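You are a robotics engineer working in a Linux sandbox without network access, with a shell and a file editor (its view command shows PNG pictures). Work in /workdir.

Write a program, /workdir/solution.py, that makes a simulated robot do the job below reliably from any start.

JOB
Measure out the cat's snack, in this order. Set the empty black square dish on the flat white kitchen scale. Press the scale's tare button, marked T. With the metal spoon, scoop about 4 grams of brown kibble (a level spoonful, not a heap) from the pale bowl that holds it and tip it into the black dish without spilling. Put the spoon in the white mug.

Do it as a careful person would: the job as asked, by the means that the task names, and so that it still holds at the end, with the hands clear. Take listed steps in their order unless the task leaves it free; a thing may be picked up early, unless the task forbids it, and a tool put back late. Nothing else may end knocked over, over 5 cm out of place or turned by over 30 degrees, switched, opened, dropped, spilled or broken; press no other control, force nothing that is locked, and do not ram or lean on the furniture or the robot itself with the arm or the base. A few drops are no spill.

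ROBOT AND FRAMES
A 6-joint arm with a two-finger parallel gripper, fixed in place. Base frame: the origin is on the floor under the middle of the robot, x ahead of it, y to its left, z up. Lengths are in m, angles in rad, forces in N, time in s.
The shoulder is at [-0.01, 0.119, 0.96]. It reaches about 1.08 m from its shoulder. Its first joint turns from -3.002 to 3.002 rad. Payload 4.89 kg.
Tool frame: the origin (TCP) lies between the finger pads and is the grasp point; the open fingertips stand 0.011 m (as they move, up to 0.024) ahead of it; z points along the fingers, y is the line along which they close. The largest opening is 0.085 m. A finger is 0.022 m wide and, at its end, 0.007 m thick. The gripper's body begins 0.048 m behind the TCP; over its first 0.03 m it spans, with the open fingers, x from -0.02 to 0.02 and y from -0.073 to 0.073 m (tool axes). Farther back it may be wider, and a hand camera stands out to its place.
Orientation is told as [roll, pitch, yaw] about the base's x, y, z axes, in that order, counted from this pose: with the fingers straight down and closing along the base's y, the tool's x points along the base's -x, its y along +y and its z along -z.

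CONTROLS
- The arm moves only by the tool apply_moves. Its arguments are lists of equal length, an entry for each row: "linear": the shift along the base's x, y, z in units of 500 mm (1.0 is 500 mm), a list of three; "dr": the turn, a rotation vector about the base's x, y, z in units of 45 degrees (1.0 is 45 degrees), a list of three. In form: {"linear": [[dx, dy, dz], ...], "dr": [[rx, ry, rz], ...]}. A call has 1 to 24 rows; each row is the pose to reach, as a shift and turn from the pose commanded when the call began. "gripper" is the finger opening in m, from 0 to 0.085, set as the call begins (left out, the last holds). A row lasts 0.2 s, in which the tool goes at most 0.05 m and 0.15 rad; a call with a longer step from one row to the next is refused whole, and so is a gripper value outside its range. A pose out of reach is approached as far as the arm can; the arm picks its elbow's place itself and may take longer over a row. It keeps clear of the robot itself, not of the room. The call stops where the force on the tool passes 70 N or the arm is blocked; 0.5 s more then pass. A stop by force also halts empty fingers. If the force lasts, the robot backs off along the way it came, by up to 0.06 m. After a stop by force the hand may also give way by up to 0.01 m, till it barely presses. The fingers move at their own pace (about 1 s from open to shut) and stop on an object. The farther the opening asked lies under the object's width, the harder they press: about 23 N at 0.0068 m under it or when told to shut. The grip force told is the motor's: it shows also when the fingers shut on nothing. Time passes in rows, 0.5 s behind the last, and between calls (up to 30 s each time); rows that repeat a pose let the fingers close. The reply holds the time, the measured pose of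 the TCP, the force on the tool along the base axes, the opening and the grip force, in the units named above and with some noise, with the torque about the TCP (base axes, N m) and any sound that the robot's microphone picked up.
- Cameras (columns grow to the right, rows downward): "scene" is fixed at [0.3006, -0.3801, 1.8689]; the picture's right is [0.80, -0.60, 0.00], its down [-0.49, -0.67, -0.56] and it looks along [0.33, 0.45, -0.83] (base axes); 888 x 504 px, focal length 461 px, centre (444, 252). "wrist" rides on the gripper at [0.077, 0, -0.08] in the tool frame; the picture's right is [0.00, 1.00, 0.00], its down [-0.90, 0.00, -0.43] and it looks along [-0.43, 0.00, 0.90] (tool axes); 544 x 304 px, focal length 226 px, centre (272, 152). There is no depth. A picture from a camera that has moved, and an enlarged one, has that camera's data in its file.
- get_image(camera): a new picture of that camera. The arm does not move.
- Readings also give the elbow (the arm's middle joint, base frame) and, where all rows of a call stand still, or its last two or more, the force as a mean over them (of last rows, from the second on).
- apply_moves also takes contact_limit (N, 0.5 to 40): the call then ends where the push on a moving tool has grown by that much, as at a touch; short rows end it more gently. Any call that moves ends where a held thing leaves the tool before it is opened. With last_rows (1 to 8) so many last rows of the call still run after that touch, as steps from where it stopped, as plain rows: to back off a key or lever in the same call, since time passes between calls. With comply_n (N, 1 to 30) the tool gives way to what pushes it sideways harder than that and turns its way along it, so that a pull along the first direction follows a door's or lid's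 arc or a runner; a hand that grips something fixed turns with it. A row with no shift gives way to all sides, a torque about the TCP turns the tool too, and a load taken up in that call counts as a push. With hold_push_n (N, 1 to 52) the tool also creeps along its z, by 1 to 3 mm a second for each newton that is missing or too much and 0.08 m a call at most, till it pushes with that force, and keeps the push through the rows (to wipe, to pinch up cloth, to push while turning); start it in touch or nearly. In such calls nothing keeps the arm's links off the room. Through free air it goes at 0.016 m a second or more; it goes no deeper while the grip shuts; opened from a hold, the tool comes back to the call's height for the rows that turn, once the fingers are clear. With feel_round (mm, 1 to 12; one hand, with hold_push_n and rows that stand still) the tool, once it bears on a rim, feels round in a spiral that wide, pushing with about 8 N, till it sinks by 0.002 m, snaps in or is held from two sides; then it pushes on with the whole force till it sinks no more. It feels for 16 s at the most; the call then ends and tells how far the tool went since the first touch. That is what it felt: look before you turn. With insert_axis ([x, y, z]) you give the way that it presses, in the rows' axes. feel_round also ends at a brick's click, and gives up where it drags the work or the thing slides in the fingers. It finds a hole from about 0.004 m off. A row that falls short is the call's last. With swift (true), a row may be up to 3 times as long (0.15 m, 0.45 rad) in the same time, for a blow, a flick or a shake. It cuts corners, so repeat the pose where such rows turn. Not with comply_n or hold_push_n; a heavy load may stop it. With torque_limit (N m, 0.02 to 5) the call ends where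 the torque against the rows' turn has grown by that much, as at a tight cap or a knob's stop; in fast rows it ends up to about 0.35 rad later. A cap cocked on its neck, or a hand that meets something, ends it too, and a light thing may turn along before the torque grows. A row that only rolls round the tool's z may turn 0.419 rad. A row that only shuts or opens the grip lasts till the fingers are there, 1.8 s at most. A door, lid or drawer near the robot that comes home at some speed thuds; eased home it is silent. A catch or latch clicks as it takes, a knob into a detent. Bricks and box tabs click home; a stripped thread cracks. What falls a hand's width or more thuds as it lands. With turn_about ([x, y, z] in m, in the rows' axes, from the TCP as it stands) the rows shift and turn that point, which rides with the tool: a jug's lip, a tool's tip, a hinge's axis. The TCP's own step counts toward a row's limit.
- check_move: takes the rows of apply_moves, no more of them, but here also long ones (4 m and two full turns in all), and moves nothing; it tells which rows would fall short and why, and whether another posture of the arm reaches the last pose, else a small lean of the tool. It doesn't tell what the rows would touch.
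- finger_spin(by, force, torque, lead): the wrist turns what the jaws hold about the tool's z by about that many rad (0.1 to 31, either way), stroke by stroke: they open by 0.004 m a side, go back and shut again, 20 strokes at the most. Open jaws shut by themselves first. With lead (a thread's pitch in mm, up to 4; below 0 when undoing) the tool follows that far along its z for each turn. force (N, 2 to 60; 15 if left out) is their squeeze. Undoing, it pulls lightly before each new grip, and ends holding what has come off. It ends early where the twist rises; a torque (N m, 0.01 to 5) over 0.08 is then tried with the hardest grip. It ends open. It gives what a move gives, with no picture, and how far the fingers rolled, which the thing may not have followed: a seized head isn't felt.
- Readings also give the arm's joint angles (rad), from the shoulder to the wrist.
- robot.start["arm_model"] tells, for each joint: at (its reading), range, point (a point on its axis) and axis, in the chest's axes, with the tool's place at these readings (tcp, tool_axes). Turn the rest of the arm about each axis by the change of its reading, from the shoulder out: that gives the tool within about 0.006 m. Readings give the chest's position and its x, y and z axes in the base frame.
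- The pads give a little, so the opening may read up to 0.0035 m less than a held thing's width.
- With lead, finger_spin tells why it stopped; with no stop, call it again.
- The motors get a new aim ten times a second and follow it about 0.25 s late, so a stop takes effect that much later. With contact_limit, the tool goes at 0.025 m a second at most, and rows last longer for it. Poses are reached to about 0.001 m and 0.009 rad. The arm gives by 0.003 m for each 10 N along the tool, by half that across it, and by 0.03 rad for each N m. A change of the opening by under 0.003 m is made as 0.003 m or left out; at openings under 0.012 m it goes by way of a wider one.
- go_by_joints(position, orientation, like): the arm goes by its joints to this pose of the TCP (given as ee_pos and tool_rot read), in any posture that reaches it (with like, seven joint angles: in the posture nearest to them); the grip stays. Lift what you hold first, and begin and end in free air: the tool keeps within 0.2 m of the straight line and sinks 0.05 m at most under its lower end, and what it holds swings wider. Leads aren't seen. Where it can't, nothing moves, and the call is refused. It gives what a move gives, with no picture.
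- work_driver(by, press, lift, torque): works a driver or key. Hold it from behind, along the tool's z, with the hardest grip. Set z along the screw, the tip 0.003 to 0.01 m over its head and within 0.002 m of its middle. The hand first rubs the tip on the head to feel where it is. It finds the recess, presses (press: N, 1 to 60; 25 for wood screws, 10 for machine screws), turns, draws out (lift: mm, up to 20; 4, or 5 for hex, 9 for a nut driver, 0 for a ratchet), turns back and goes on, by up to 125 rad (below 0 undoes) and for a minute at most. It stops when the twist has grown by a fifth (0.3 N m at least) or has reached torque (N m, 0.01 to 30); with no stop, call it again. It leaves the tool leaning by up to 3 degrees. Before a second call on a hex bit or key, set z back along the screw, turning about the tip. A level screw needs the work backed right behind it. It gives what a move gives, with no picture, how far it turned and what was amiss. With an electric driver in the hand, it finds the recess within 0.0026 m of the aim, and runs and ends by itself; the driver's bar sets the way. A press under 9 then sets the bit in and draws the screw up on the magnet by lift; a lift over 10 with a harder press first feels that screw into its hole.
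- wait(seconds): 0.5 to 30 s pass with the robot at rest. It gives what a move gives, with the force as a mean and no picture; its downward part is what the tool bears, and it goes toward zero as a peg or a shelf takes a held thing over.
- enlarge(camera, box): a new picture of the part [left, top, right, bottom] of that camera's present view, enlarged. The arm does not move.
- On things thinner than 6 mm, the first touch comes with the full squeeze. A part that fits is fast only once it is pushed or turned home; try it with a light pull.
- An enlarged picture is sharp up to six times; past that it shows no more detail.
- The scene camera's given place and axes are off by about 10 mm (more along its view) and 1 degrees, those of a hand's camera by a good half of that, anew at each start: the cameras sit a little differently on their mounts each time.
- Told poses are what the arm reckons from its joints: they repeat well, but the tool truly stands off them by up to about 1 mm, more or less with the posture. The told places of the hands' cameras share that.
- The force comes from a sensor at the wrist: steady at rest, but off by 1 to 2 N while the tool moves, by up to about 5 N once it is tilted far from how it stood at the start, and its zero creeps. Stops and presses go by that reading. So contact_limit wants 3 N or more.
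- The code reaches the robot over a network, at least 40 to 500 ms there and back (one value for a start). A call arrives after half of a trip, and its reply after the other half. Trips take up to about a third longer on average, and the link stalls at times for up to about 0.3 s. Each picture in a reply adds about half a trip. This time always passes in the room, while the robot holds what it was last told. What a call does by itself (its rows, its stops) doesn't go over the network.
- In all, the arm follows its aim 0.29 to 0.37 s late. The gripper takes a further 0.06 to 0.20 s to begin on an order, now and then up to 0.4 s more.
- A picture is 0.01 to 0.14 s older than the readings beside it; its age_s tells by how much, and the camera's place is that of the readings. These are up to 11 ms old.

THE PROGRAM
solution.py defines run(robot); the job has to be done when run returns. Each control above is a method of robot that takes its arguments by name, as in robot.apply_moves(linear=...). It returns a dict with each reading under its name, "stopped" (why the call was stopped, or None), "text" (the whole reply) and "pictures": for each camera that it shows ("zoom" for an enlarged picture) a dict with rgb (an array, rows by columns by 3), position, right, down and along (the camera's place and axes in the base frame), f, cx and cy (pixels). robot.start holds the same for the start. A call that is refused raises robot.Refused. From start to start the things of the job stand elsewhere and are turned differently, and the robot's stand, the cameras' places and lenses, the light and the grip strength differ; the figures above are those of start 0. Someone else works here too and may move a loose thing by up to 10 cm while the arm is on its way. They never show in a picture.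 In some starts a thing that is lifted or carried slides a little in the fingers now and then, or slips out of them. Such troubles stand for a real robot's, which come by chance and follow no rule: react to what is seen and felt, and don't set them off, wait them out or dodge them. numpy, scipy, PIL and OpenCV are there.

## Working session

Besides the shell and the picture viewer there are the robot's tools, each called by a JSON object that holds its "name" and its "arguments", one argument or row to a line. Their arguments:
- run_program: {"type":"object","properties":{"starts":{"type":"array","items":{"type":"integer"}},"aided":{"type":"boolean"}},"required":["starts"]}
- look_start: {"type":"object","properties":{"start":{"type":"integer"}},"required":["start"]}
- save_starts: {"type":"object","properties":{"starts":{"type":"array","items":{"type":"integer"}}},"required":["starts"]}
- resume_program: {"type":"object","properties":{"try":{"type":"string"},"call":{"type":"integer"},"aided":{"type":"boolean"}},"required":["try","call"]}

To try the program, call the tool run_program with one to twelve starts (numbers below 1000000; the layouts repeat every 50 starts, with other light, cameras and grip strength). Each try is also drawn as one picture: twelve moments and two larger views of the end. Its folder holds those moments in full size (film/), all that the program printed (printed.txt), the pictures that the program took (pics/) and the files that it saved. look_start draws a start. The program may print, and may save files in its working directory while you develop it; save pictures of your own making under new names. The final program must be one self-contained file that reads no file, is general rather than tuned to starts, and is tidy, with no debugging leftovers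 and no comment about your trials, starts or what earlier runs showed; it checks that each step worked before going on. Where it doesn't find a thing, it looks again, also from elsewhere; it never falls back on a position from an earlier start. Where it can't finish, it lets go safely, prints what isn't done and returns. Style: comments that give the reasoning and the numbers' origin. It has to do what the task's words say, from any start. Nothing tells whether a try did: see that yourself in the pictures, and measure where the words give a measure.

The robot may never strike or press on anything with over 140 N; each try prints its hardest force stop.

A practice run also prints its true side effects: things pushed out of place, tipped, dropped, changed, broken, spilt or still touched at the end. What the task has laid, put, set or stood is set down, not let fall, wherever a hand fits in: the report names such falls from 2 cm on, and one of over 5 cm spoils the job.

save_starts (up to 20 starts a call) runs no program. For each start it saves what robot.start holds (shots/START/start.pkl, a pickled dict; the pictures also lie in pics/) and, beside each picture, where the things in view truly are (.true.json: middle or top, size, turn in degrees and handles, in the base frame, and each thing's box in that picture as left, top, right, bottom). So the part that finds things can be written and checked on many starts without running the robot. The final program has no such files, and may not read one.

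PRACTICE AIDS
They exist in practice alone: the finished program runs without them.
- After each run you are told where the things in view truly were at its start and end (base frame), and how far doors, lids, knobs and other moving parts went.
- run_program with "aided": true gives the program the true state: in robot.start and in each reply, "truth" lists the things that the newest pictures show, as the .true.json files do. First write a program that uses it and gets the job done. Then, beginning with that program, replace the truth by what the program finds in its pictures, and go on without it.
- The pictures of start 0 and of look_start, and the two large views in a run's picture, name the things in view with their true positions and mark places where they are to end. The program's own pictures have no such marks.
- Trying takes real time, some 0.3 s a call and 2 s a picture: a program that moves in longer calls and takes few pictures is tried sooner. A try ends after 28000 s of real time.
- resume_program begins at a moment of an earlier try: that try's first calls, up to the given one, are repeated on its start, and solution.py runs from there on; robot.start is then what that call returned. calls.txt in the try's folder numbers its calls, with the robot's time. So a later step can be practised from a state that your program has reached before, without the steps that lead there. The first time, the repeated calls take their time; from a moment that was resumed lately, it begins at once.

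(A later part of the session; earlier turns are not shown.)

```bash
cd /workdir && cat src/f_hand.py
```

```text
# ---------------------------------------------------------------------------------------
# The arm

# The TCP's place, and the tool's heading and dip as in tool_axes.
Pose = namedtuple("Pose", "at heading dip")


def shifted(pose, shift):
    return pose._replace(at=pose.at + shift)


class Hand:
    """Moves the tool along straight legs and takes pictures with its camera."""

    def __init__(self, robot):
        self.robot = robot
        self.facing = 0.0               # the heading of our frame's x in the base frame
        self.mount = np.zeros(6)
        self.focal = robot.start["pictures"]["wrist"]["f"]
        self.least_opening = None       # while something is held: less means it is gone
        self._note(robot.start)
        self.aim, self.aim_axes = self.at, self.axes

    def _note(self, reply):
        back, turn = turned(-self.facing), Rotation.from_euler("xyz", reply["tool_rot"])
        self.at, self.axes = back @ reply["ee_pos"], back @ turn.as_matrix() @ tool_axes(np.pi)
        self.opening = reply["opening"]
        self.joints, self.stopped = reply["joint angles"], reply.get("stopped") or ""
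        if self.holds and (self.opening < self.least_opening or "left the" in self.stopped):
            self.least_opening = None
            self.aim, self.aim_axes = self.at, self.axes
            raise Setback("the held thing slipped out")

    def turn_frame(self, heading):
        """From now on, tell everything in a frame turned by this much. Nothing moves."""
        self.facing += heading
        self.at, self.axes, self.aim, self.aim_axes = (
            turned(-heading) @ old for old in (self.at, self.axes, self.aim, self.aim_axes))

    @property
    def holds(self):
        return self.least_opening is not None

    @property
    def middle_heading(self):
        """The heading of an upright tool with the last joint in the middle of its range."""
        return np.pi + self.joints[0] - self.facing

    @property
    def pose(self):
        """The commanded pose, its heading counted so that the wrist's stop is not crossed."""
        side = np.cross(UP, self.aim_axes[:, 1])
        by_joints = self.middle_heading - self.joints[-1]
        return Pose(self.aim, by_joints + wrapped(np.arctan2(side[1], side[0]) - by_joints),
                    np.arctan2(-self.aim_axes[2, 0], -self.aim_axes[2, 2]))

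    def nearest_heading(self, heading):
        """The heading, or the nearest that the last joint's +-3.05 rad allow from here."""
        return self.middle_heading + np.clip(wrapped(heading - self.middle_heading), -3.0, 3.0)

    def try_move(self, *poses, step=0.04, turn=0.13, hold=0, **options):
        """Go through the poses, at most `step` and `turn` to a row; False if cut short."""
        rows, last = [], self.pose
        for pose in poses:
            swing = np.hypot(pose.heading - last.heading, pose.dip - last.dip)
            count = int(max(np.linalg.norm(pose.at - last.at) / step, swing / turn)) + 1
            for share in np.arange(1, count + 1) / count:
                at, heading, dip = (a + (b - a) * share for a, b in zip(last, pose))
                rows.append((at, tool_axes(heading, dip)))
            last = pose
        rows += rows[-1:] * hold
        return all(self._run(rows[i:i + 24], options) for i in range(0, len(rows), 24))

    def _run(self, rows, options):
        shifts = np.array([at - self.aim for at, _ in rows])
        turns = Rotation.from_matrix([axes @ self.aim_axes.T for _, axes in rows]).as_rotvec()
        to_base = turned(self.facing).T
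        reply = self.robot.apply_moves(linear=(shifts @ to_base / 0.5).tolist(),
                                       dr=(turns @ to_base / (45 * DEG)).tolist(), **options)
        self._note(reply)
        at, axes = rows[-1]
        lag = Rotation.from_matrix(self.axes @ axes.T).as_rotvec()
        done = (not self.stopped and np.linalg.norm(self.at - at) < 0.008
                and np.linalg.norm(lag) < 0.05)
        # Rows count from the commanded pose, which is not told. After a whole move it is
        # the last row; leaning a quarter toward the reading bleeds off old errors without
        # doubling the arm's 1 mm scatter. After a stop it is where the tool stands.
        share = 0.25 if done else 1.0
        self.aim = at + share * (self.at - at)
        self.aim_axes = Rotation.from_rotvec(share * lag).as_matrix() @ axes
        return done

    def move(self, *poses, **options):
        if self.try_move(*poses, **options):
            return
        # A held thing that has slid and props the hand up can be taken anew. A hard stop
        # means an obstacle, which must not be run into a second time.
        if self.holds and not self.stopped:
            raise Setback("the held thing met something")
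        raise Trouble("the arm was stopped on its way")

    def touches(self, pose, limit=3, step=0.002):
        """Creep toward the pose; whether a push of `limit` newtons ended the move."""
        return not self.try_move(pose, step=step, contact_limit=limit)

    def rise(self, height, **options):
        self.move(shifted(self.pose, height * UP), **options)

    def open(self, opening):
        """Let go, giving the fingers the second that they need."""
        self.least_opening = None
        self.try_move(self.pose, hold=4, gripper=opening)

    def shut_on(self, least, most):
        """Shut the fingers; whether they now hold something of about this thickness."""
        self.try_move(self.pose, hold=5, gripper=0.0)
        if least < self.opening < most:
            self.least_opening = least
        return self.holds

    def _view(self, reply, camera):
        """The reply's picture, less what each finger and its links hide."""
        picture = told_from(reply["pictures"][camera], self.facing)
        # The camera's told place is also the freshest reading of the tool's.
        self.axes = told_axes(picture) @ CAMERA_AXES.T
        self.at = picture["position"] - self.axes @ CAMERA_AT
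        view = View(picture, self.mount)
        gap = self.opening / 2
        tip = FINGER_REACH + 0.002 - 0.013 * (self.opening / WIDE_OPEN) ** 2
        for side in (1, -1):
            pad = [(x, side * y, z) for x in (-0.013, 0.013) for y in (gap - 0.002, gap + 0.011)
                   for z in (tip, tip - 0.04)]
            links = [(x, side * y, z) for x in (-0.016, 0.016) for y, z in
                     ((gap - 0.002, tip - 0.035), (gap + 0.02, tip - 0.035),
                      (max(gap - 0.02, 0.0), -0.05), (0.075, -0.05))]
            for part in (pad, links):
                view.hide(self.at + np.array(part) @ self.axes.T)
        return view

    def look(self):
        return self._view(self.robot.get_image(camera="wrist"), "wrist")

    @property
    def camera(self):
        """The camera's true place and axes in the tool's frame."""
        return (CAMERA_AT + CAMERA_AXES @ self.mount[:3],
                CAMERA_AXES @ Rotation.from_rotvec(self.mount[3:]).as_matrix())

    def look_closely(self, points):
        """An enlarged picture that takes in these points, as far as the camera sees them."""
        at, axes = self.camera
        local = ((points - self.at) @ self.axes - at) @ axes
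        pixels = CAMERA_SIZE / 2 + self.focal * local[:, :2] / local[:, 2:]
        size = CAMERA_SIZE * np.clip((np.ptp(pixels, axis=0) / CAMERA_SIZE).max(), 0.17, 1.0)
        corner = np.clip((pixels.min(0) + pixels.max(0) - size) / 2, 0, CAMERA_SIZE - size)
        box = [int(value) for value in (*corner, *(corner + size))]
        return self._view(self.robot.enlarge(camera="wrist", box=box), "zoom")

    def pose_to_see(self, target, pixel, distance, heading, dip):
        """The pose from which the target shows at this pixel, this far from the camera."""
        ray = np.append((np.array(pixel) - CAMERA_SIZE / 2) / self.focal, 1.0)
        offset = CAMERA_AT + CAMERA_AXES @ ray * distance / np.linalg.norm(ray)
        return Pose(target - tool_axes(heading, dip) @ offset, heading, dip)


# The spoon is pinched by its handle's edges, with the cup under the camera. A grip tells
# how far ahead of the TCP the handle's underside crosses the tool's axis, that point's
# distance from the tip, the tool's tilt against the spoon, and how far the cup may have
# slid along, across and down before the grip has to be renewed.
Grip = namedtuple("Grip", "ahead length tilt play")

# On the worktop only the pads' last 3 mm get a hold. The fingertips stand flat beside the
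# handle, so that their whole width bears, at about the spoon's point of balance.
EDGE_GRIP = Grip(FINGER_REACH, 0.074, 0.0, (0.008, 0.006, 0.004))
# With room under the handle it lies 11 mm deep in the pads. The tilt keeps the tool more
# upright when the spoon points down.
FULL_GRIP = Grip(0.013, 0.076, 25 * DEG, (0.005, 0.005, 0.004))
# Held farther back, it stands on the mug's floor with the fingers still above the rim.
# The mug is twice as wide as the cup, which allows more play.
LONG_GRIP = Grip(0.013, 0.11, 25 * DEG, (0.011, 0.006, 0.012))


class HeldSpoon:
    """Where the spoon sits in the hand: as it was gripped, plus what it has slid since."""

    def __init__(self, hand, grip):
        self.hand, self.grip = hand, grip
        sin, cos = np.sin(grip.tilt), np.cos(grip.tilt)
        self.axes = np.array([[cos, 0.0, sin], [0.0, -1.0, 0.0], [sin, 0.0, -cos]])
        self.slide = np.zeros(3)        # in the spoon's axes
        self.height_error = None

    def in_tool(self, points):
        along = np.asarray(points) + self.slide + (self.grip.length, 0.0, 0.0)
        return (0.0, 0.0, self.grip.ahead) + along @ self.axes.T

    def in_room(self, points):
        return self.hand.at + self.in_tool(points) @ self.hand.axes.T

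    def own(self, view):
        """The picture just taken, in the spoon's frame."""
        return view.in_frame(self.in_room(np.zeros(3)), self.hand.axes @ self.axes)

    def pose(self, tip, heading, pitch):
        """The tool's pose for the spoon's tip at this point, pitched down by so much."""
        dip = pitch - self.grip.tilt
        return Pose(tip - tool_axes(heading, dip) @ self.in_tool(CUP_HEIGHT * UP), heading, dip)

    @property
    def firm(self):
        return bool(np.all(np.abs(self.slide) < self.grip.play))

    def measure(self):
        """Take the slide from the cup's rim in a picture; False if it is far from its place.

        The cup's height only shows in its size. The first picture, taken while the spoon
        still lies on its support, tells how far off that reads.
        """
        box = [(x, y, CUP_HEIGHT) for x in (-0.068, 0.008) for y in (-0.025, 0.025)]
        view = self.own(self.hand.look_closely(self.in_room(box)))
        # Scooping pushes it back, and its weight makes the cup sag. It cannot rise, and the
        # pads keep it from swinging: such a fit has caught on something else.
        fits = [CUP.fit(view, (x, 0.0, z), 0.0, (0.005, 0.003, 0.002), lifted=True)
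                for x in (0.0, -0.006, -0.012, 0.006) for z in (0.0, -0.012)]
        fits = [fit for fit in fits if fit.score > 0.6 and max(fit.at[2], abs(fit.at[1])) < 0.006]
        if not fits:
            return False
        found = max(fits, key=lambda fit: fit.score)
        if self.height_error is None:
            self.height_error = found.at[2]
        self.slide += found.at - self.height_error * UP
        return True

    def hide_in(self, view, margin):
        """Mask the handle, and the cup with this margin round it."""
        rim = CUP.rings[0] + margin * CUP.normals
        view.hide(self.in_room(rim))
        view.hide(self.in_room([(x, y, 0.002) for x in (-0.05, -0.12) for y in (-0.008, 0.008)]))
        return view
```

```bash
cd /workdir && cat src/g_job.py
```

```text
# ---------------------------------------------------------------------------------------
# Finding things and getting to them

# Tall appliances line the back of the worktop, from 0.16 behind the scale's display. The
# hand travels in a lane in front of them, and looks from no farther in than its own
# width allows.
LANE, LANE_LIMIT = 0.055, 0.09

# Calibration views of the display: heading, dip, pixel and distance.
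CALIBRATION = [(180, 0, (272, 90), 0.19), (180, 0, (420, 110), 0.27), (255, 25, (330, 130), 0.22),
               (255, -20, (272, 125), 0.20), (180, 20, (140, 70), 0.24), (105, 25, (220, 60), 0.20),
               (105, -20, (272, 140), 0.21)]


class Kitchen:
    """The hand at the worktop, with what it has seen there."""

    def __init__(self, robot):
        self.hand = Hand(robot)
        self.worktop = USUAL_WORKTOP
        self.scale = None
        self.front = None           # the display's x when first seen; the lane counts from it
        self.last_seen = {}         # for each thing, the places to look first

    def above(self, at, height):
        return np.array([at[0], at[1], self.worktop + height])

    def on_scale(self, offset):
        return self.scale.at + turned(self.scale.heading) @ offset

    def place_of(self, thing):
        return self.last_seen[thing.name][0]

    def note(self, thing, at):
        self.last_seen[thing.name].insert(0, at)
        del self.last_seen[thing.name][3:]

    def travel(self, pose, **options):
        """A free move. A long one goes up, along the lane, and straight down at its end."""
        here, legs = self.hand.pose, []
        if flat_distance(here.at, pose.at) > 0.05 or abs(here.heading - pose.heading) > 0.3:
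            z = max(here.at[2], pose.at[2])
            start, end = (shifted(p, (z - p.at[2]) * UP) for p in (here, pose))
            lane = [shifted(p, np.array([min(self.front + LANE - p.at[0], 0.0), 0.0, 0.0]))
                    for p in (start, end)]
            legs = [start, *lane, end]
        self.hand.move(*legs, pose, **options)

    def get_bearings(self):
        """Square up to the worktop, look along it, and calibrate the camera on the scale."""
        # Of the room's axes, the worktop lies along the one toward what the fixed camera watches.
        scene = View(self.hand.robot.start["pictures"]["scene"], np.zeros(6))
        watched = scene.on_plane(scene.centre, self.worktop)
        self.hand.turn_frame(room_heading([scene], np.arctan2(watched[1], watched[0])))
        survey = []
        # The first three stations take in the worktop within reach; the others look again
        # from higher up and from farther to the sides.
        for x, y, height in ((0.54, 0.35, 0.29), (0.54, 0.05, 0.29), (0.54, -0.28, 0.29),
                             (0.5, -0.5, 0.33), (0.58, -0.25, 0.35), (0.48, -0.1, 0.33),
                             (0.5, 0.55, 0.33)):
            if self.scale is not None and len(survey) >= 3:
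                break
            self.hand.move(Pose(self.above((x, y), height), np.pi, 5 * DEG), gripper=WIDE_OPEN)
            view, centre = self.hand.look(), (x + 0.1, y)
            survey.append((view.picture, centre))
            # The hand will go close to this find, so it only counts if its digits can be read.
            found = self.scale or find_scale(view, self.above(centre, SCALE_HEIGHT), 0.25)
            if found is not self.scale and self.read_display(found) is not None:
                self.scale = found
        if self.scale is None:
            raise Trouble("the scale was not found")
        self.calibrate()
        # The fixed camera's axes are a degree off; the calibrated one takes that out.
        error = room_heading([View(picture, self.hand.mount) for picture, _ in survey], 0.0)
        self.hand.turn_frame(error)
        self.scale = self.scale._replace(at=turned(-error) @ self.scale.at,
                                         heading=self.scale.heading - error)
        self.front, self.worktop = self.scale.at[0], self.scale.at[2] - SCALE_HEIGHT
        for thing in (DISH, BOWL, SPOON, MUG):
            sightings = [spot(thing, View(told_from(picture, error), self.hand.mount),
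                              self.above(centre, 0.0), 0.24) for picture, centre in survey]
            # White things on the scale's spot are the scale itself.
            self.last_seen[thing.name] = [
                found.at for found in sorted(filter(None, sightings), key=lambda f: -f.score)
                if thing is DISH or self.lift_at(found.at) == 0]

    def calibrate(self):
        for _ in range(3):
            sightings = []
            for heading, dip, pixel, distance in CALIBRATION:
                self.hand.move(self.hand.pose_to_see(self.scale.at, pixel, distance,
                                                     heading * DEG, dip * DEG))
                view = self.hand.look()
                found = find_scale(view, self.scale.at, 0.14)
                if found is not None:
                    sightings.append((view, found))
            if len(sightings) >= 5:
                mount, scale = refined_mount(sightings)
                # A good fit bears out 0.88 of the outline (the digits take the rest); far
                # less means that the scale moved meanwhile.
                if scale.score > 0.7:
                    self.hand.mount, self.scale = mount, scale
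                    return
            if sightings:
                self.scale = sightings[-1][1]
        raise Trouble("the camera could not be calibrated on the scale")

    def lift_at(self, at):
        """How high the scale holds a dish here: fully, with one edge, or not at all."""
        local = (at - self.on_scale(BODY_AT)) @ turned(self.scale.heading)
        outside = (np.abs(local[:2]) - BODY_HALF).max()
        return SCALE_HEIGHT if outside < 0 else 0.012 if outside < DISH_HALF - 0.003 else 0.0

    def spot(self, thing, view, guess, half):
        """The thing near the guess, standing on the worktop or, if it is the dish, the scale."""
        for lift in (SCALE_HEIGHT, 0.0, 0.012) if thing is DISH else (0.0,):
            found = spot(thing, view, self.above(guess, lift), half)
            if found is not None and (thing is not DISH or self.lift_at(found.at) == lift):
                return found
        return None

    def look_at(self, at):
        """A picture of this point from the lane, with the hand empty and wide open."""
        # From 0.034 behind it, the point shows well clear of the fingers. If the lane does
        # not allow that, the hand goes higher and dips, which turns the view to the back.
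        x = min(at[0] + 0.034, self.front + LANE_LIMIT)
        short = at[0] + 0.034 - x
        stand = self.above((x, at[1]), 0.16 + min(short, 0.1))
        dip = min(np.arctan2(short, stand[2] + 0.08 - at[2]), 27 * DEG)
        self.travel(Pose(stand, np.pi, dip), gripper=WIDE_OPEN)
        return self.hand.look()

    def locate(self, thing):
        """Find a thing from close by: where it was last seen, else all along the worktop."""
        sweep = [np.array([self.front + depth, self.scale.at[1] + along, 0.0])
                 for depth, alongs in ((0.06, (0.0, 0.23, 0.46, 0.69)), (0.22, (0.65, 0.4)))
                 for along in alongs]
        for guess in self.last_seen[thing.name] + sweep:
            # Off the middle of the picture a find is less sure, so it gets a second look.
            for half in (0.15, 0.04, 0.04):
                view = self.look_at(self.above(guess, thing.outline.rings[0, 0, 2]))
                found = self.spot(thing, view, guess, half)
                if found is None:
                    break
                if flat_distance(found.at, guess) < 0.02:
                    self.note(thing, found.at)
                    return found
                guess = found.at
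        raise Trouble(f"the {thing.name} was not found")

    def confirm(self, thing, found):
        """From the last pose before the grasp: the thing's place, if it is still there."""
        again = thing.outline.fit(self.hand.look(), found.at, found.heading, (0.004, 0.003, 0.002))
        if again.score < 0.62 or flat_distance(again.at, found.at) > 0.006:
            raise Setback(f"the {thing.name} is not where it was")
        return found._replace(at=again.at)

    def scale_stands(self, view):
        """Whether the display is still in its place; if not, note where it is now."""
        found = DISPLAY.fit(view, self.scale.at, self.scale.heading, (0.004, 0.003, 0.002))
        if found.score > 0.35 and flat_distance(found.at, self.scale.at) < 0.003:
            return True
        self.scale = find_scale(view, self.scale.at, 0.15) or self.scale
        return False

    def read_display(self, scale):
        """The grams shown, read from where the hand stands; None if they cannot be read."""
        corners = np.array([(x, y, 0.0) for x in (-0.025, 0.025) for y in (-0.042, 0.042)])
        view = self.hand.look_closely(scale.at + corners @ turned(scale.heading).T)
        return read_grams(view, DISPLAY.fit(view, scale.at, scale.heading, (0.003, 0.002)))

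    def weigh(self):
        """Go to the scale with the hand empty and read it, from a few sides if need be."""
        for aside in (0.0, 0.03, -0.03):
            self.scale_stands(self.look_at(self.scale.at + (-0.02, aside, 0.0)))
            grams = self.read_display(self.scale)
            if grams is not None:
                return grams
        raise Trouble("the scale's display could not be read")


# ---------------------------------------------------------------------------------------
# The job

TARGET_GRAMS = 4

# The spoon works along the worktop, toward the robot's right: the hand then leans over
# the lane, and not toward the appliances or the robot's own body.
STROKE = 270 * DEG
# Of the tip: the fingers hang 0.023 lower, and the dish on the scale stands 0.062 high.
CARRY_HEIGHT = 0.1
# A load slides off forward at a pitch of 12 degrees, and backward at 20.
CARRY_PITCH = -4 * DEG

# A way to rest the spoon on the bowl with room under its handle: the tip's reach past the
# bowl's middle, the tip's height, the pitch, and how far it settles back when let go.
Rest = namedtuple("Rest", "reach height pitch settles")
# The handle lies on the near rim, and the cup's deepest part on the far one.
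ACROSS = Rest(BOWL_RADIUS + CUP_HALF[0] - 0.003, BOWL_HEIGHT + CUP_HEIGHT, 0.0, 0.0)
# The near rim bears the cup 0.036 behind the tip, and the handle's end lies on the worktop.
LEANING = Rest(-0.0315, 0.061, -17.3 * DEG, 0.003)
# The tip's reach for a spoon that lies clear of the bowl.
BEFORE_BOWL = -BOWL_RADIUS - 0.02

# Into the mug the hand leans toward the robot and a little left, away from the kettle.
MUG_HEADING, MUG_PITCH = 155 * DEG, 76 * DEG

STEPS = ("setting the dish on the scale", "taring the scale", "measuring out 4 g of kibble",
         "putting the spoon in the mug")


def least_pitch(reach, height):
    """The flattest the spoon can lie with its tip there and its handle clear of the rim."""
    pitches = np.arange(0, 80, 0.25) * DEG
    over_rim = (height + (reach + BOWL_RADIUS - 0.004) * np.tan(pitches)
                - CUP_HEIGHT / np.cos(pitches) - BOWL_HEIGHT)
    return pitches[np.argmax(over_rim > 0.003)]


def clear_of_bowl(pose, bowl):
    """Whether the half-open fingertips keep 3 mm off the kibble, the bowl and the worktop."""
    tips = np.array([(x, y, FINGER_REACH) for x in (-0.011, 0, 0.011) for y in (-0.02, 0, 0.02)])
    points = pose.at + tips @ tool_axes(pose.heading, pose.dip).T - bowl
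    solid = np.interp(np.hypot(points[:, 0], points[:, 1]),
                      (0.04, 0.054, BOWL_RADIUS + 0.006, BOWL_RADIUS + 0.008),
                      (0.015, BOWL_HEIGHT, BOWL_HEIGHT, 0.0))
    return np.all(points[:, 2] > solid + 0.003)


class Job(Kitchen):
    def __init__(self, robot):
        super().__init__(robot)
        self.done = set()
        self.spoon = None           # its seat, while it is held
        self.load = 0               # pieces on the spoon
        self.grams = 0              # the display's last reading since the tare
        self.served = 0             # pieces tipped into the dish

    def work(self):
        self.get_bearings()
        # Each round takes up the job where it stands; the last one only checks the result.
        for setbacks in range(16):
            try:
                self.place_dish()
                if STEPS[1] not in self.done:
                    self.tare()
                if STEPS[3] in self.done:
                    return self.check_snack()
                self.grams = self.weigh() if self.served else 0
                self.locate(BOWL)
                self.locate(MUG)
                if not (setbacks and self.take_spoon_off_bowl()):
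                    self.take_spoon_off_worktop()
                self.measure_out()
                self.put_spoon_in_mug()
            except Setback as setback:
                print(f"Looking again: {setback}.")
                self.free_hand()
        raise Trouble("too many setbacks")

    def free_hand(self):
        """Put down what is held, the spoon beside the bowl, and lift the hand clear."""
        # A further setback in one of these steps still leaves the others to be done.
        with suppress(Setback):
            if self.hand.holds and self.load:
                self.tip_back(self.hover(BOWL))
        with suppress(Setback):
            if self.hand.holds and self.spoon is not None and self.spoon.grip != EDGE_GRIP:
                # This is the height at which the spoon comes off the bowl after a new grip.
                height = ACROSS.height + 0.025
                self.travel(self.spoon_pose(self.place_of(BOWL), BEFORE_BOWL, height, 0.0))
        with suppress(Setback):
            if self.hand.holds:
                self.hand.touches(shifted(self.hand.pose, -0.08 * UP), step=0.003)
        if self.spoon is not None:
            self.note(SPOON, self.hand.at)
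        self.spoon, self.load = None, 0
        self.hand.open(0.026)
        self.hand.rise(max(self.worktop + 0.14 - self.hand.at[2], 0.02))

    # The dish

    def place_dish(self):
        """See that the dish stands in the middle of the pan, and put it there if not."""
        self.done.discard(STEPS[0])
        for _ in range(3):
            dish = self.locate(DISH)
            if flat_distance(dish.at, self.on_scale(PAN_AT)) < 0.012:
                self.done.add(STEPS[0])
                return
            bowl = self.locate(BOWL)
            if not self.served:
                self.done.discard(STEPS[1])      # the tare has to come after this
            self.carry_dish(self.pinch_dish(dish, bowl))
            self.scale_stands(self.look_at(self.scale.at))
        raise Setback("the dish is not on the pan")

    @staticmethod
    def dish_pose(foot, heading):
        """The pinch on a wall of a dish standing there, the pads reaching 0.03 down it."""
< truncated lines 303-373 >
... (CUP_HEIGHT + height) * UP
            return seat.pose(tip, heading, 0.0)

        self.travel(over(found, 0.11))
        if self.hand.touches(over(found, 0.025), limit=6, step=0.005):
            raise Setback("something stands in the way of the spoon")
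        found = self.confirm(SPOON, found)
        # The handle is only 3 mm thick, so the fingertips have to rest on the worktop.
        self.hand.move(over(found, 0.007), step=0.01)
        touched = self.hand.touches(over(found, -0.006))
        if not touched or self.hand.at[2] > over(found, 0.0025).at[2]:
            raise Setback("the fingers did not reach the worktop beside the spoon")
        self.shut_on_spoon(seat, lift=0.012)
        # Upside down, the cup's rim lies on the worktop and reads some 7 mm too low.
        if (seat.height_error or 0.0) < -0.003:
            raise Trouble("the spoon lies upside down")
        self.deepen_grip(self.place_of(BOWL))

    def deepen_grip(self, bowl):
        """Trade the frail first grip for a full one, with the spoon leaning on the bowl.

        Until then it stays just over the worktop, so that a slip cannot turn it over. It
        is turned where its end, 0.105 from the fingers, swings clear of the bowl.
        """
        start = self.spoon_pose(bowl, BEFORE_BOWL, CUP_HEIGHT + 0.012, 0.0)
        y = max(self.hand.aim[1], bowl[1] + BOWL_RADIUS + 0.12)
        self.hand.move(shifted(self.hand.pose, np.array([0.0, y - self.hand.aim[1], 0.0])))
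        self.travel(start._replace(at=np.array([self.front + LANE, y, start.at[2]])))
        self.hand.move(start,
                       self.spoon_pose(bowl, BEFORE_BOWL, LEANING.height + 0.01, LEANING.pitch))
        self.regrip(bowl, LEANING, FULL_GRIP)

    def take_spoon_off_bowl(self):
        """Take up a spoon that has slipped out onto the bowl; False if none lies there."""
        bowl = self.place_of(BOWL)
        centre = bowl - 0.05 * level(STROKE)
        views = [self.look_at(centre + (x, y, BOWL_HEIGHT))
                 for x, y in ((0.0, 0.0), (-0.06, 0.04), (0.02, -0.05))]
        found = spot_propped_spoon(views, centre)
        if found is None:
            return False
        heading = self.hand.nearest_heading(found.heading)
        tip = found.at + spoon_axes(found.heading, found.pitch) @ (SPOON_LENGTH / 2, 0, CUP_HEIGHT)
        # Take the handle as near to the usual place as the bowl leaves room for the fingers.
        for length in np.arange(FULL_GRIP.length, SPOON_LENGTH - 0.012, 0.008):
            seat = HeldSpoon(self.hand, FULL_GRIP._replace(length=length))
            pose = seat.pose(tip, heading, found.pitch)
            if clear_of_bowl(pose, bowl):
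                break
        else:
            raise Trouble("the spoon lies where the fingers cannot get at it")
        self.travel(shifted(pose, 0.05 * UP), gripper=0.026)
        if self.hand.touches(pose, limit=4, step=0.004):
            raise Setback("a finger met the spoon or the bowl")
        self.shut_on_spoon(seat, lift=0.025)
        self.hand.move(*(seat.pose(self.above(tip, CARRY_HEIGHT), heading, pitch)
                         for pitch in (found.pitch, 0.0)), step=0.015)
        if length > LONG_GRIP.length:
            raise Setback("the spoon is held too far back to be laid across the bowl")
        return True

    def shut_on_spoon(self, seat, lift):
        if not self.hand.shut_on(0.005, 0.015):          # the handle is 7 to 14 mm wide
            raise Setback("the fingers missed the spoon")
        self.spoon = seat
        seat.measure()
        self.hand.rise(lift, step=0.008)

    def spoon_pose(self, vessel, reach, height, pitch, aside=0.0, heading=STROKE):
        """The tip `reach` past a vessel's middle, `height` over the worktop."""
        tip = self.above(vessel, height) + turned(heading) @ (reach, aside, 0.0)
        return self.spoon.pose(tip, heading, pitch)

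    def spoon_path(self, vessel, *points, **options):
        """Take the tip through these (reach, height, pitch) points."""
        self.hand.move(*(self.spoon_pose(vessel, *point) for point in points), **options)

    def hover(self, thing):
        """Bring the spoon over the bowl or dish, and find that again past it."""
        step, pitch = (0.02, CARRY_PITCH) if self.load else (0.035, 0.0)
        # If it has been moved, it may be under the hand or past the picture's edge.
        for ahead, higher in ((0.0, 0.0), (-0.06, 0.05), (0.0, 0.0), (0.06, 0.05), (0.0, 0.0)):
            guess = self.place_of(thing)
            self.travel(self.spoon_pose(guess, 0.02 + ahead, CARRY_HEIGHT + higher, pitch),
                        step=step)
            view = self.spoon.hide_in(self.hand.look(), OVERHANG if self.load else 0.002)
            found = bowl_in_place(view, guess) if thing is BOWL else None
            found = found or self.spot(thing, view, guess, 0.13)
            if found is not None:
                self.note(thing, found.at)
                if not higher and flat_distance(found.at, guess) < 0.012:
                    return found.at
        raise Setback(f"the {thing.name} is not where it was")

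    def hover_in_grip(self, grip):
        """Hover over the bowl with the spoon sitting well in this grip."""
        for _ in range(4):
            bowl = self.hover(BOWL)
            if not self.spoon.measure():
                break               # it has swung too far to be laid across the bowl
            if self.spoon.firm and self.spoon.grip == grip:
                return bowl
            self.regrip(bowl, ACROSS, grip)
        raise Setback("the spoon does not stay put in the fingers")

    def regrip(self, bowl, rest, grip):
        """Rest the spoon on the bowl in this way, let go, and take it in this grip."""
        # The way there clears the rim by more than the cup may have sagged.
        over, down = (self.spoon_pose(bowl, rest.reach, rest.height + margin, rest.pitch)
                      for margin in (0.012, -0.015))
        self.hand.move(over, step=0.025)
        if not self.hand.touches(down):
            self.hand.move(over, step=0.02)
            raise Setback("the spoon did not come to rest on the bowl")
        tip = self.above(self.spoon.in_room(CUP_HEIGHT * UP), rest.height)
        tip -= rest.settles * spoon_axes(STROKE, rest.pitch)[:, 0]
        self.spoon, seat = None, HeldSpoon(self.hand, grip)
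        self.hand.open(0.026)
        if self.hand.touches(seat.pose(tip, STROKE, rest.pitch), limit=8, step=0.005):
            raise Setback("a finger met the spoon on the bowl")
        self.shut_on_spoon(seat, lift=0.025)

    def scoop(self, bowl, start):
        """Push the pieces ahead of `start` to the bowl's wall, lift them, and count them.

        The kibble lies one piece deep and only rolls ahead of the spoon in the open, so
        the tip follows the bowl's floor (7 mm up) and wall at about 3 mm, while the spoon
        flattens as fast as the rim behind it allows. Much faster, it flings pieces.
        """
        floor, steep = 0.0105, 55 * DEG
        # Tilting shifts the force reading by up to 5 N; more means a touch above the kibble.
        way_in = (self.spoon_pose(bowl, start, 0.065, 30 * DEG),
                  self.spoon_pose(bowl, start - 0.002, 0.022, steep))
        if not self.hand.try_move(*way_in, step=0.008, contact_limit=8):
            self.hand.rise(0.05, step=0.02)
            raise Setback("the spoon has swung down in the fingers")
        self.load = 1               # some, until they are counted
        self.spoon_path(bowl, (start, floor, steep), step=0.004)
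        along = [(reach, floor, steep + (least_pitch(reach, floor) - steep) * share ** 1.5)
                 for share in (0.25, 0.5, 0.75, 1.0) for reach in [start + (0.04 - start) * share]]
        # The tip leaves the wall two pieces' height under the rim, so none is pushed over it.
        upward = [(reach, height, least_pitch(reach, height)) for reach, height in
                  ((0.0455, 0.0135), (0.0505, 0.0165), (0.0545, 0.024), (0.055, 0.029),
                   (0.046, 0.04))]
        # Pieces that are still rolling would roll off on the way, so they get 2 s to settle.
        self.spoon_path(bowl, *along, *upward, (0.04, 0.05, 2 * DEG),
                        (0.036, 0.088, CARRY_PITCH), step=0.007, turn=0.08, hold=8)
        box = [(x, y, CUP_HEIGHT) for x in (-0.055, 0.02) for y in (-0.035, 0.035)]
        view = self.hand.look_closely(self.spoon.in_room(box))
        # From here the load shows against the bowl's wall; the kibble below must not count.
        view.hide([self.above(bowl, 0.011) + 0.05 * level(a * DEG) for a in range(0, 360, 15)])
        return count_pieces(self.spoon.own(view))

    def tip_back(self, bowl):
        """Return the load to the bowl, from so low that nothing bounces out."""
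        self.spoon_path(bowl, (0.033, 0.065, 0.0), (0.033, 0.042, 11 * DEG),
                        (0.026, 0.032, 30 * DEG), (0.02, 0.032, 48 * DEG), step=0.015, hold=3)
        self.load = 0
        self.spoon_path(bowl, (0.02, 0.07, 20 * DEG), step=0.015)

    def fill_spoon(self, wanted):
        """Scoop until the spoon holds about this many pieces; a wrong load goes back."""
        # The later the stroke starts, the fewer pieces it gathers, give or take two.
        start = 0.003 + 0.0038 * (TARGET_GRAMS / PIECE_GRAMS - wanted)
        # At first only a load within a third of a gram will do. A short load can be topped
        # up and an excess cannot be taken back, so after many misses more may be lacking.
        for short, excess in [(0.7, 0.7)] * 5 + [(1.7, 0.7)] * 5 + [(9, 1.7)] * 3:
            bowl = self.hover_in_grip(FULL_GRIP)
            count = self.scoop(bowl, float(np.clip(start, -0.005, 0.038)))
            if count and -short < count - wanted < excess:
                self.load = count
                return True
            self.tip_back(bowl)
            start += 0.0015 * (count - wanted)
        return False

    def tip_into_dish(self):
        """Tip the load off as low as the dish's wall allows, and read the display."""
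        dish = self.hover(DISH)
        if flat_distance(dish, self.on_scale(PAN_AT)) > 0.02:
            raise Setback("the dish is no longer on the pan")
        self.served, self.load = self.served + self.load, 0
        # Handle and fingers pass the dish's rim by 8 mm, enough for a slide on the way.
        way_in = [self.spoon_pose(dish, reach, height, pitch * DEG) for reach, height, pitch in
                  ((0.008, 0.08, 6), (0.006, 0.067, 15), (0.004, 0.05, 32), (0.004, 0.048, 50))]
        if not self.hand.try_move(*way_in, step=0.008, turn=0.08, hold=2, contact_limit=5):
            self.hand.rise(0.015, step=0.005)
        self.spoon_path(dish, (0.006, 0.08, 35 * DEG), (0.02, CARRY_HEIGHT, 0.0, -0.03),
                        step=0.025, hold=3)
        grams = self.read_display(self.scale)
        if grams is None:
            raise Setback("the display cannot be read past the spoon")
        self.grams = grams

    def measure_out(self):
        """One spoonful should do; more is only added if the display says it is short."""
        for _ in range(4):
            if self.grams >= TARGET_GRAMS:
                break
            # The display rounds to whole grams; within that, go by the pieces counted.
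            there = np.clip(self.served, np.ceil((self.grams - 0.5) / PIECE_GRAMS),
                            np.floor((self.grams + 0.5) / PIECE_GRAMS))
            if not self.fill_spoon(TARGET_GRAMS / PIECE_GRAMS - there):
                break
            self.tip_into_dish()
        if abs(self.grams - TARGET_GRAMS) <= 1:
            self.done.add(STEPS[2])

    # The mug

    def bring_spoon_to_mug(self):
        """Stop before and beside the mug, where the camera sees its rim past the spoon."""
        guess = self.place_of(MUG)
        lane = self.above((self.front + LANE - 0.06, guess[1] + 0.08), 0.0)
        for _ in range(3):
            self.hover_in_grip(LONG_GRIP)
            self.travel(self.spoon_pose(lane, 0.0, CARRY_HEIGHT, 0.0, heading=MUG_HEADING),
                        step=0.035)
            if self.spoon.measure() and self.spoon.firm:
                break
        else:
            raise Setback("the spoon does not stay put in the fingers")
        # At this pitch the wrist leans away from the wall cabinet, which hangs over the mug.
        beside = self.spoon_pose(guess, 0.065, MUG_HEIGHT + 0.02, 66 * DEG, -0.065, MUG_HEADING)
        self.hand.move(self.spoon_pose(lane, 0.0, MUG_HEIGHT + 0.03, 25 * DEG, heading=MUG_HEADING),
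                       beside, step=0.03)
        # From this low, up to half of the rim shows against the mug's own white wall.
        view = self.spoon.hide_in(self.hand.look(), 0.002)
        found = self.spot(MUG._replace(least_score=0.43), view, guess, 0.02)
        if found is None or flat_distance(found.at, guess) > 0.008:
            raise Setback("the mug is not where it was")
        return found.at

    def put_spoon_in_mug(self):
        """Stand the spoon on the mug's floor, its handle near the far rim, and let it lean."""
        mug = self.bring_spoon_to_mug()
        beside = self.hand.pose

        # With the tip 12 mm toward the robot, the handle passes the far rim by 15 mm.
        def entry(height):
            return self.spoon_pose(mug, 0.012, height, MUG_PITCH, heading=MUG_HEADING)

        over = entry(MUG_HEIGHT + 0.02)
        if not self.hand.touches(over, limit=8, step=0.005):
            self.hand.touches(entry(MUG_FLOOR + 0.003), limit=4, step=0.005)
        if self.hand.at[2] > entry(MUG_FLOOR + 0.012).at[2]:
            self.hand.rise(max(over.at[2] - self.hand.at[2], 0.0), step=0.02)
            self.hand.move(beside, step=0.02)
            raise Setback("the spoon met something on its way into the mug")
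        self.spoon = None
        self.hand.open(0.02)
        self.hand.move(shifted(self.hand.pose, -0.06 * self.hand.aim_axes[:, 2]), step=0.01)
        self.hand.move(beside, step=0.03)
        if not handle_shows(self.hand.look(), mug):
            raise Setback("the spoon does not show in the mug")
        self.done.add(STEPS[3])

    def check_snack(self):
        """A last reading, and the hand up and away from everything."""
        self.grams = self.weigh()
        if abs(self.grams - TARGET_GRAMS) > 1:
            self.done.discard(STEPS[2])
        self.hand.rise(0.1)


def run(robot):
    job = Job(robot)
    try:
        job.work()
    except (Trouble, robot.Refused) as trouble:
        print(f"Stopping: {trouble}.")
        try:
            job.free_hand()
        except (Trouble, robot.Refused):
            job.hand.open(0.026)
    missing = [step for step in STEPS if step not in job.done]
    if missing:
        print(f"Not done: {'; '.join(missing)}. The scale last showed {job.grams} g.")
    else:
        print(f"Done: the scale shows {job.grams} g, and the spoon is in the mug.")
```

```bash
cd /workdir && cat dev/t47.py; echo ----; cat dev/ds.py; echo ----; cat build.sh; echo ----; ls dev; ls runs/048_start1480; cat dev/trace*.py 2>/dev/null | head -120
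```

```text
import sys,glob
from PIL import Image, ImageDraw
run=sys.argv[1]; ids=sys.argv[2:]
W=Image.new('RGB',(544*3,304*((len(ids)+2)//3)))
for i,k in enumerate(ids):
    f=glob.glob(run+'/pics/%s_*.png'%k)[0]
    im=Image.open(f).convert('RGB').resize((544,304)).point(lambda v:int(255*(v/255)**0.7)); ImageDraw.Draw(im).text((4,4),f[5:],fill=(255,255,0))
    W.paste(im,((i%3)*544,(i//3)*304))
W.save('view/a.png')
----
import pickle,glob,numpy as np,cv2,sys,os
G={}
def load_src(parts):
    src=''.join(open('/workdir/src/'+p).read() for p in parts)
    exec(compile(src,'src','exec'),G); return G
def datasets():
    out={}
    for f in sorted(glob.glob('/workdir/runs/01[34]_start*/data.pkl')):
        out[int(f.split('start')[1].split('/')[0])]=pickle.load(open(f,'rb'))
    return dict(sorted(out.items()))
def truth(e,name):
    for t in e['truth']:
        if t['name']==name: return t
def mont(ims,cols,out,scale=1):
    h=max(i.shape[0] for i in ims); w=max(i.shape[1] for i in ims)
    rows=(len(ims)+cols-1)//cols
    M=np.zeros((rows*h,cols*w,3),np.uint8)
    for k,i in enumerate(ims):
        if i.ndim==2: i=np.dstack([i]*3)
        M[k//cols*h:k//cols*h+i.shape[0],k%cols*w:k%cols*w+i.shape[1]]=np.clip(i,0,255)
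    if scale!=1: M=cv2.resize(M,None,fx=scale,fy=scale,interpolation=cv2.INTER_AREA if scale<1 else cv2.INTER_CUBIC)
    cv2.imwrite('/workdir/view/'+out+'.png',M[...,::-1])
class FakeHand:
    def __init__(s,e): s.at=e['at']; s.axes=e['axes']; s.opening=e['opening']; s.held_points=None
def view(e,mount):
    return G['View'](e['pic'],mount,G['Hand'].blockers(FakeHand(e)))
def unview(d):
    v=G['View'].__new__(G['View']); v.__dict__.update(d); v.rgb=np.asarray(d['picture']['rgb'],np.float32); return v
def draw(v,O=None,f=None,gamma=0.75):
    im=(255*(v.rgb/255)**gamma).copy()
    cv2.drawContours(im,cv2.findContours(1-v.clear,cv2.RETR_LIST,cv2.CHAIN_APPROX_NONE)[0],-1,(255,0,0),1)
    if f is not None:
        for p in v.pixels(O.silhouette(v,f[0],f[1])[0]): cv2.circle(im,(int(round(p[0])),int(round(p[1]))),1,(0,255,0),-1)
    return im
ALL=['a_head.py','b_view.py','c_scale.py','d_things.py','f_hand.py','g_job.py']
----
#!/bin/sh
cd /workdir
cat src/a_head.py src/b_view.py src/c_scale.py src/d_things.py src/f_hand.py src/g_job.py > solution.py
for f in "$@"; do cat dev/$f.py >> solution.py; done
python -m py_compile solution.py && rm -rf __pycache__ && wc -l solution.py
----
cal.pkl
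cal0.py
collect.py
dropper.py
ds.py
ed.py
exp1.py
exp2.py
expbase.py
faker.py
faker2.py
font.py
geo.py
gmont.py
leantest.py
lib0.py
loads.pkl
m4.npy
mont.py
replay.py
scooptest.py
slides.py
solution_045.py
solution_final_a.py
solution_trace_039.py
src_025
src_031
src_033
src_042
src_045
summ.py
t1.py
t10.py
t11.py
t12.py
t13.py
t14.py
t15.py
t16.py
t17.py
t18.py
t19.py
t2.py
t20.py
t21.py
t22.py
t23.py
t24.py
t25.py
t26.py
t27.py
t28.py
t29.py
t3.py
t30.py
t31.py
t32.py
t33.py
t34.py
t35.py
t36.py
t37.py
t38.py
t39.py
t4.py
t40.py
t41.py
t42.py
t43.py
t44.py
t45.py
t46.py
t47.py
t48.py
t49.py
t5.py
t50.py
t51.py
t6.py
t6b.py
t7.py
t8.py
t9.py
trace.py
tri.py
vis0.py
calls.txt
film
film.png
joints.pkl
log.pkl
pics
printed.txt
solution.py
trace.txt


# ---- development tracing (not part of the final program)
import pickle as _pk, traceback as _tb
_LOG = []
_T = [0.0]; _J = []
def _short(x):
    if isinstance(x, Found): return "(%.4f %.4f %.4f h%.1f s%.2f)" % (*x.at, x.heading / DEG, x.score)
    if isinstance(x, np.ndarray): return str(x.round(4).tolist())
    return str(x)
_run0, _note0, _count0, _meas0 = run, Hand._note, count_pieces, HeldSpoon.measure
_F = open("trace.txt", "w")
def _p(*a): print("%6.1f" % _T[0], *a, file=_F, flush=True)
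def _note1(self, reply):
    _T[0] = reply["t"]
    if reply.get("stopped"): _p("   stop:", reply["stopped"][:90].replace("the force on the tool changed by as much as was asked; the commanded po", "touch"), np.round(reply["ee_pos"], 4), np.round(reply["contact_force"], 1))
    _note0(self, reply); _J.append((reply["t"], reply["joint angles"], reply["elbow"], self.at.copy()))
Hand._note = _note1
def _count1(v):
    n = _count0(v); _LOG.append(dict(tag="count", n=n, views=[dict(v.__dict__, rgb=None)])); _N.append(n); return n
_N = []
count_pieces = _count1
def _meas1(self):
    ok = _meas0(self); _p("seat err %.1f slide" % (1e3 * (self.height_error or 0)), (1e3 * self.slide).round(1), "open %.4f" % self.hand.opening, ok and self.firm, "" if ok else "NOFIT")
    _LOG.append(dict(tag="seat", view=dict(self.own(_V[0]).__dict__, rgb=None), err=self.height_error)); return ok
_V = [None]; _view0 = Hand._view
def _view1(self, *a): _V[0] = _view0(self, *a); return _V[0]
Hand._view = _view1
HeldSpoon.measure = _meas1
_shows0 = handle_shows
def handle_shows(view, mug):
    r = _shows0(view, mug); _LOG.append(dict(tag="mouth", view=dict(view.__dict__, rgb=None))); _p("handle shows", r); return r
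def _wrap(cls, name):
    f = getattr(cls, name)
    def g(self, *a, **k):
        r = f(self, *a, **k)
        if name == "spot": _LOG.append(dict(tag="spot", thing=a[0].name, view=dict(a[1].__dict__, rgb=None), guess=a[2], half=a[3], found=r and tuple(r)))
        _p(name, *[x.name if isinstance(x, Thing) else _short(x) for x in a if isinstance(x, (Thing, float))], "->", _short(r))
        if name == "get_bearings": _p(self.hand.mount.round(4), "facing %.1f" % (self.hand.facing / DEG), _short(self.scale), {k: [_short(x) for x in v] for k, v in self.last_seen.items()})
        if name == "shut_on": _p("  opening", self.opening, self.at)
        return r
    setattr(cls, name, g)
for _n in ("spot", "confirm", "read_display", "scale_stands", "get_bearings"): _wrap(Kitchen, _n)
_bip0 = bowl_in_place
def bowl_in_place(view, at):
    r = _bip0(view, at); _p("bowl in place", _short(r))
    if r is None or r.score < 0.62: _LOG.append(dict(tag="bip", view=dict(view.__dict__, rgb=None), at=at))
    return r
_prop0 = spot_propped_spoon
def spot_propped_spoon(views, centre):
    r = _prop0(views, centre); _LOG.append(dict(tag="prop", views=[dict(v.__dict__, rgb=None) for v in views], centre=centre, found=r and tuple(r))); _p("propped", _short(r), r and round(r.pitch / DEG, 1)); return r
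for _n in ("take_spoon_off_bowl", "regrip", "scoop", "tare", "put_spoon_in_mug", "free_hand"): _wrap(Job, _n)
_wrap(Hand, "shut_on")
def run(robot):
    try: _run0(robot)
    finally:
        print("counts", _N); _pk.dump(_J, open("joints.pkl", "wb")); _pk.dump(_LOG, open("log.pkl", "wb"))
_snack0 = Job.check_snack
def _snack1(self):
    d = self.place_of(DISH)
    v = self.hand.look_closely(np.array([d + (x, y, 0.005) for x in (-0.05, 0.05) for y in (-0.05, 0.05)]))
    _LOG.append(dict(tag="dish", view=dict(v.__dict__, rgb=None), at=d))
    _snack0(self)
Job.check_snack = _snack1
```

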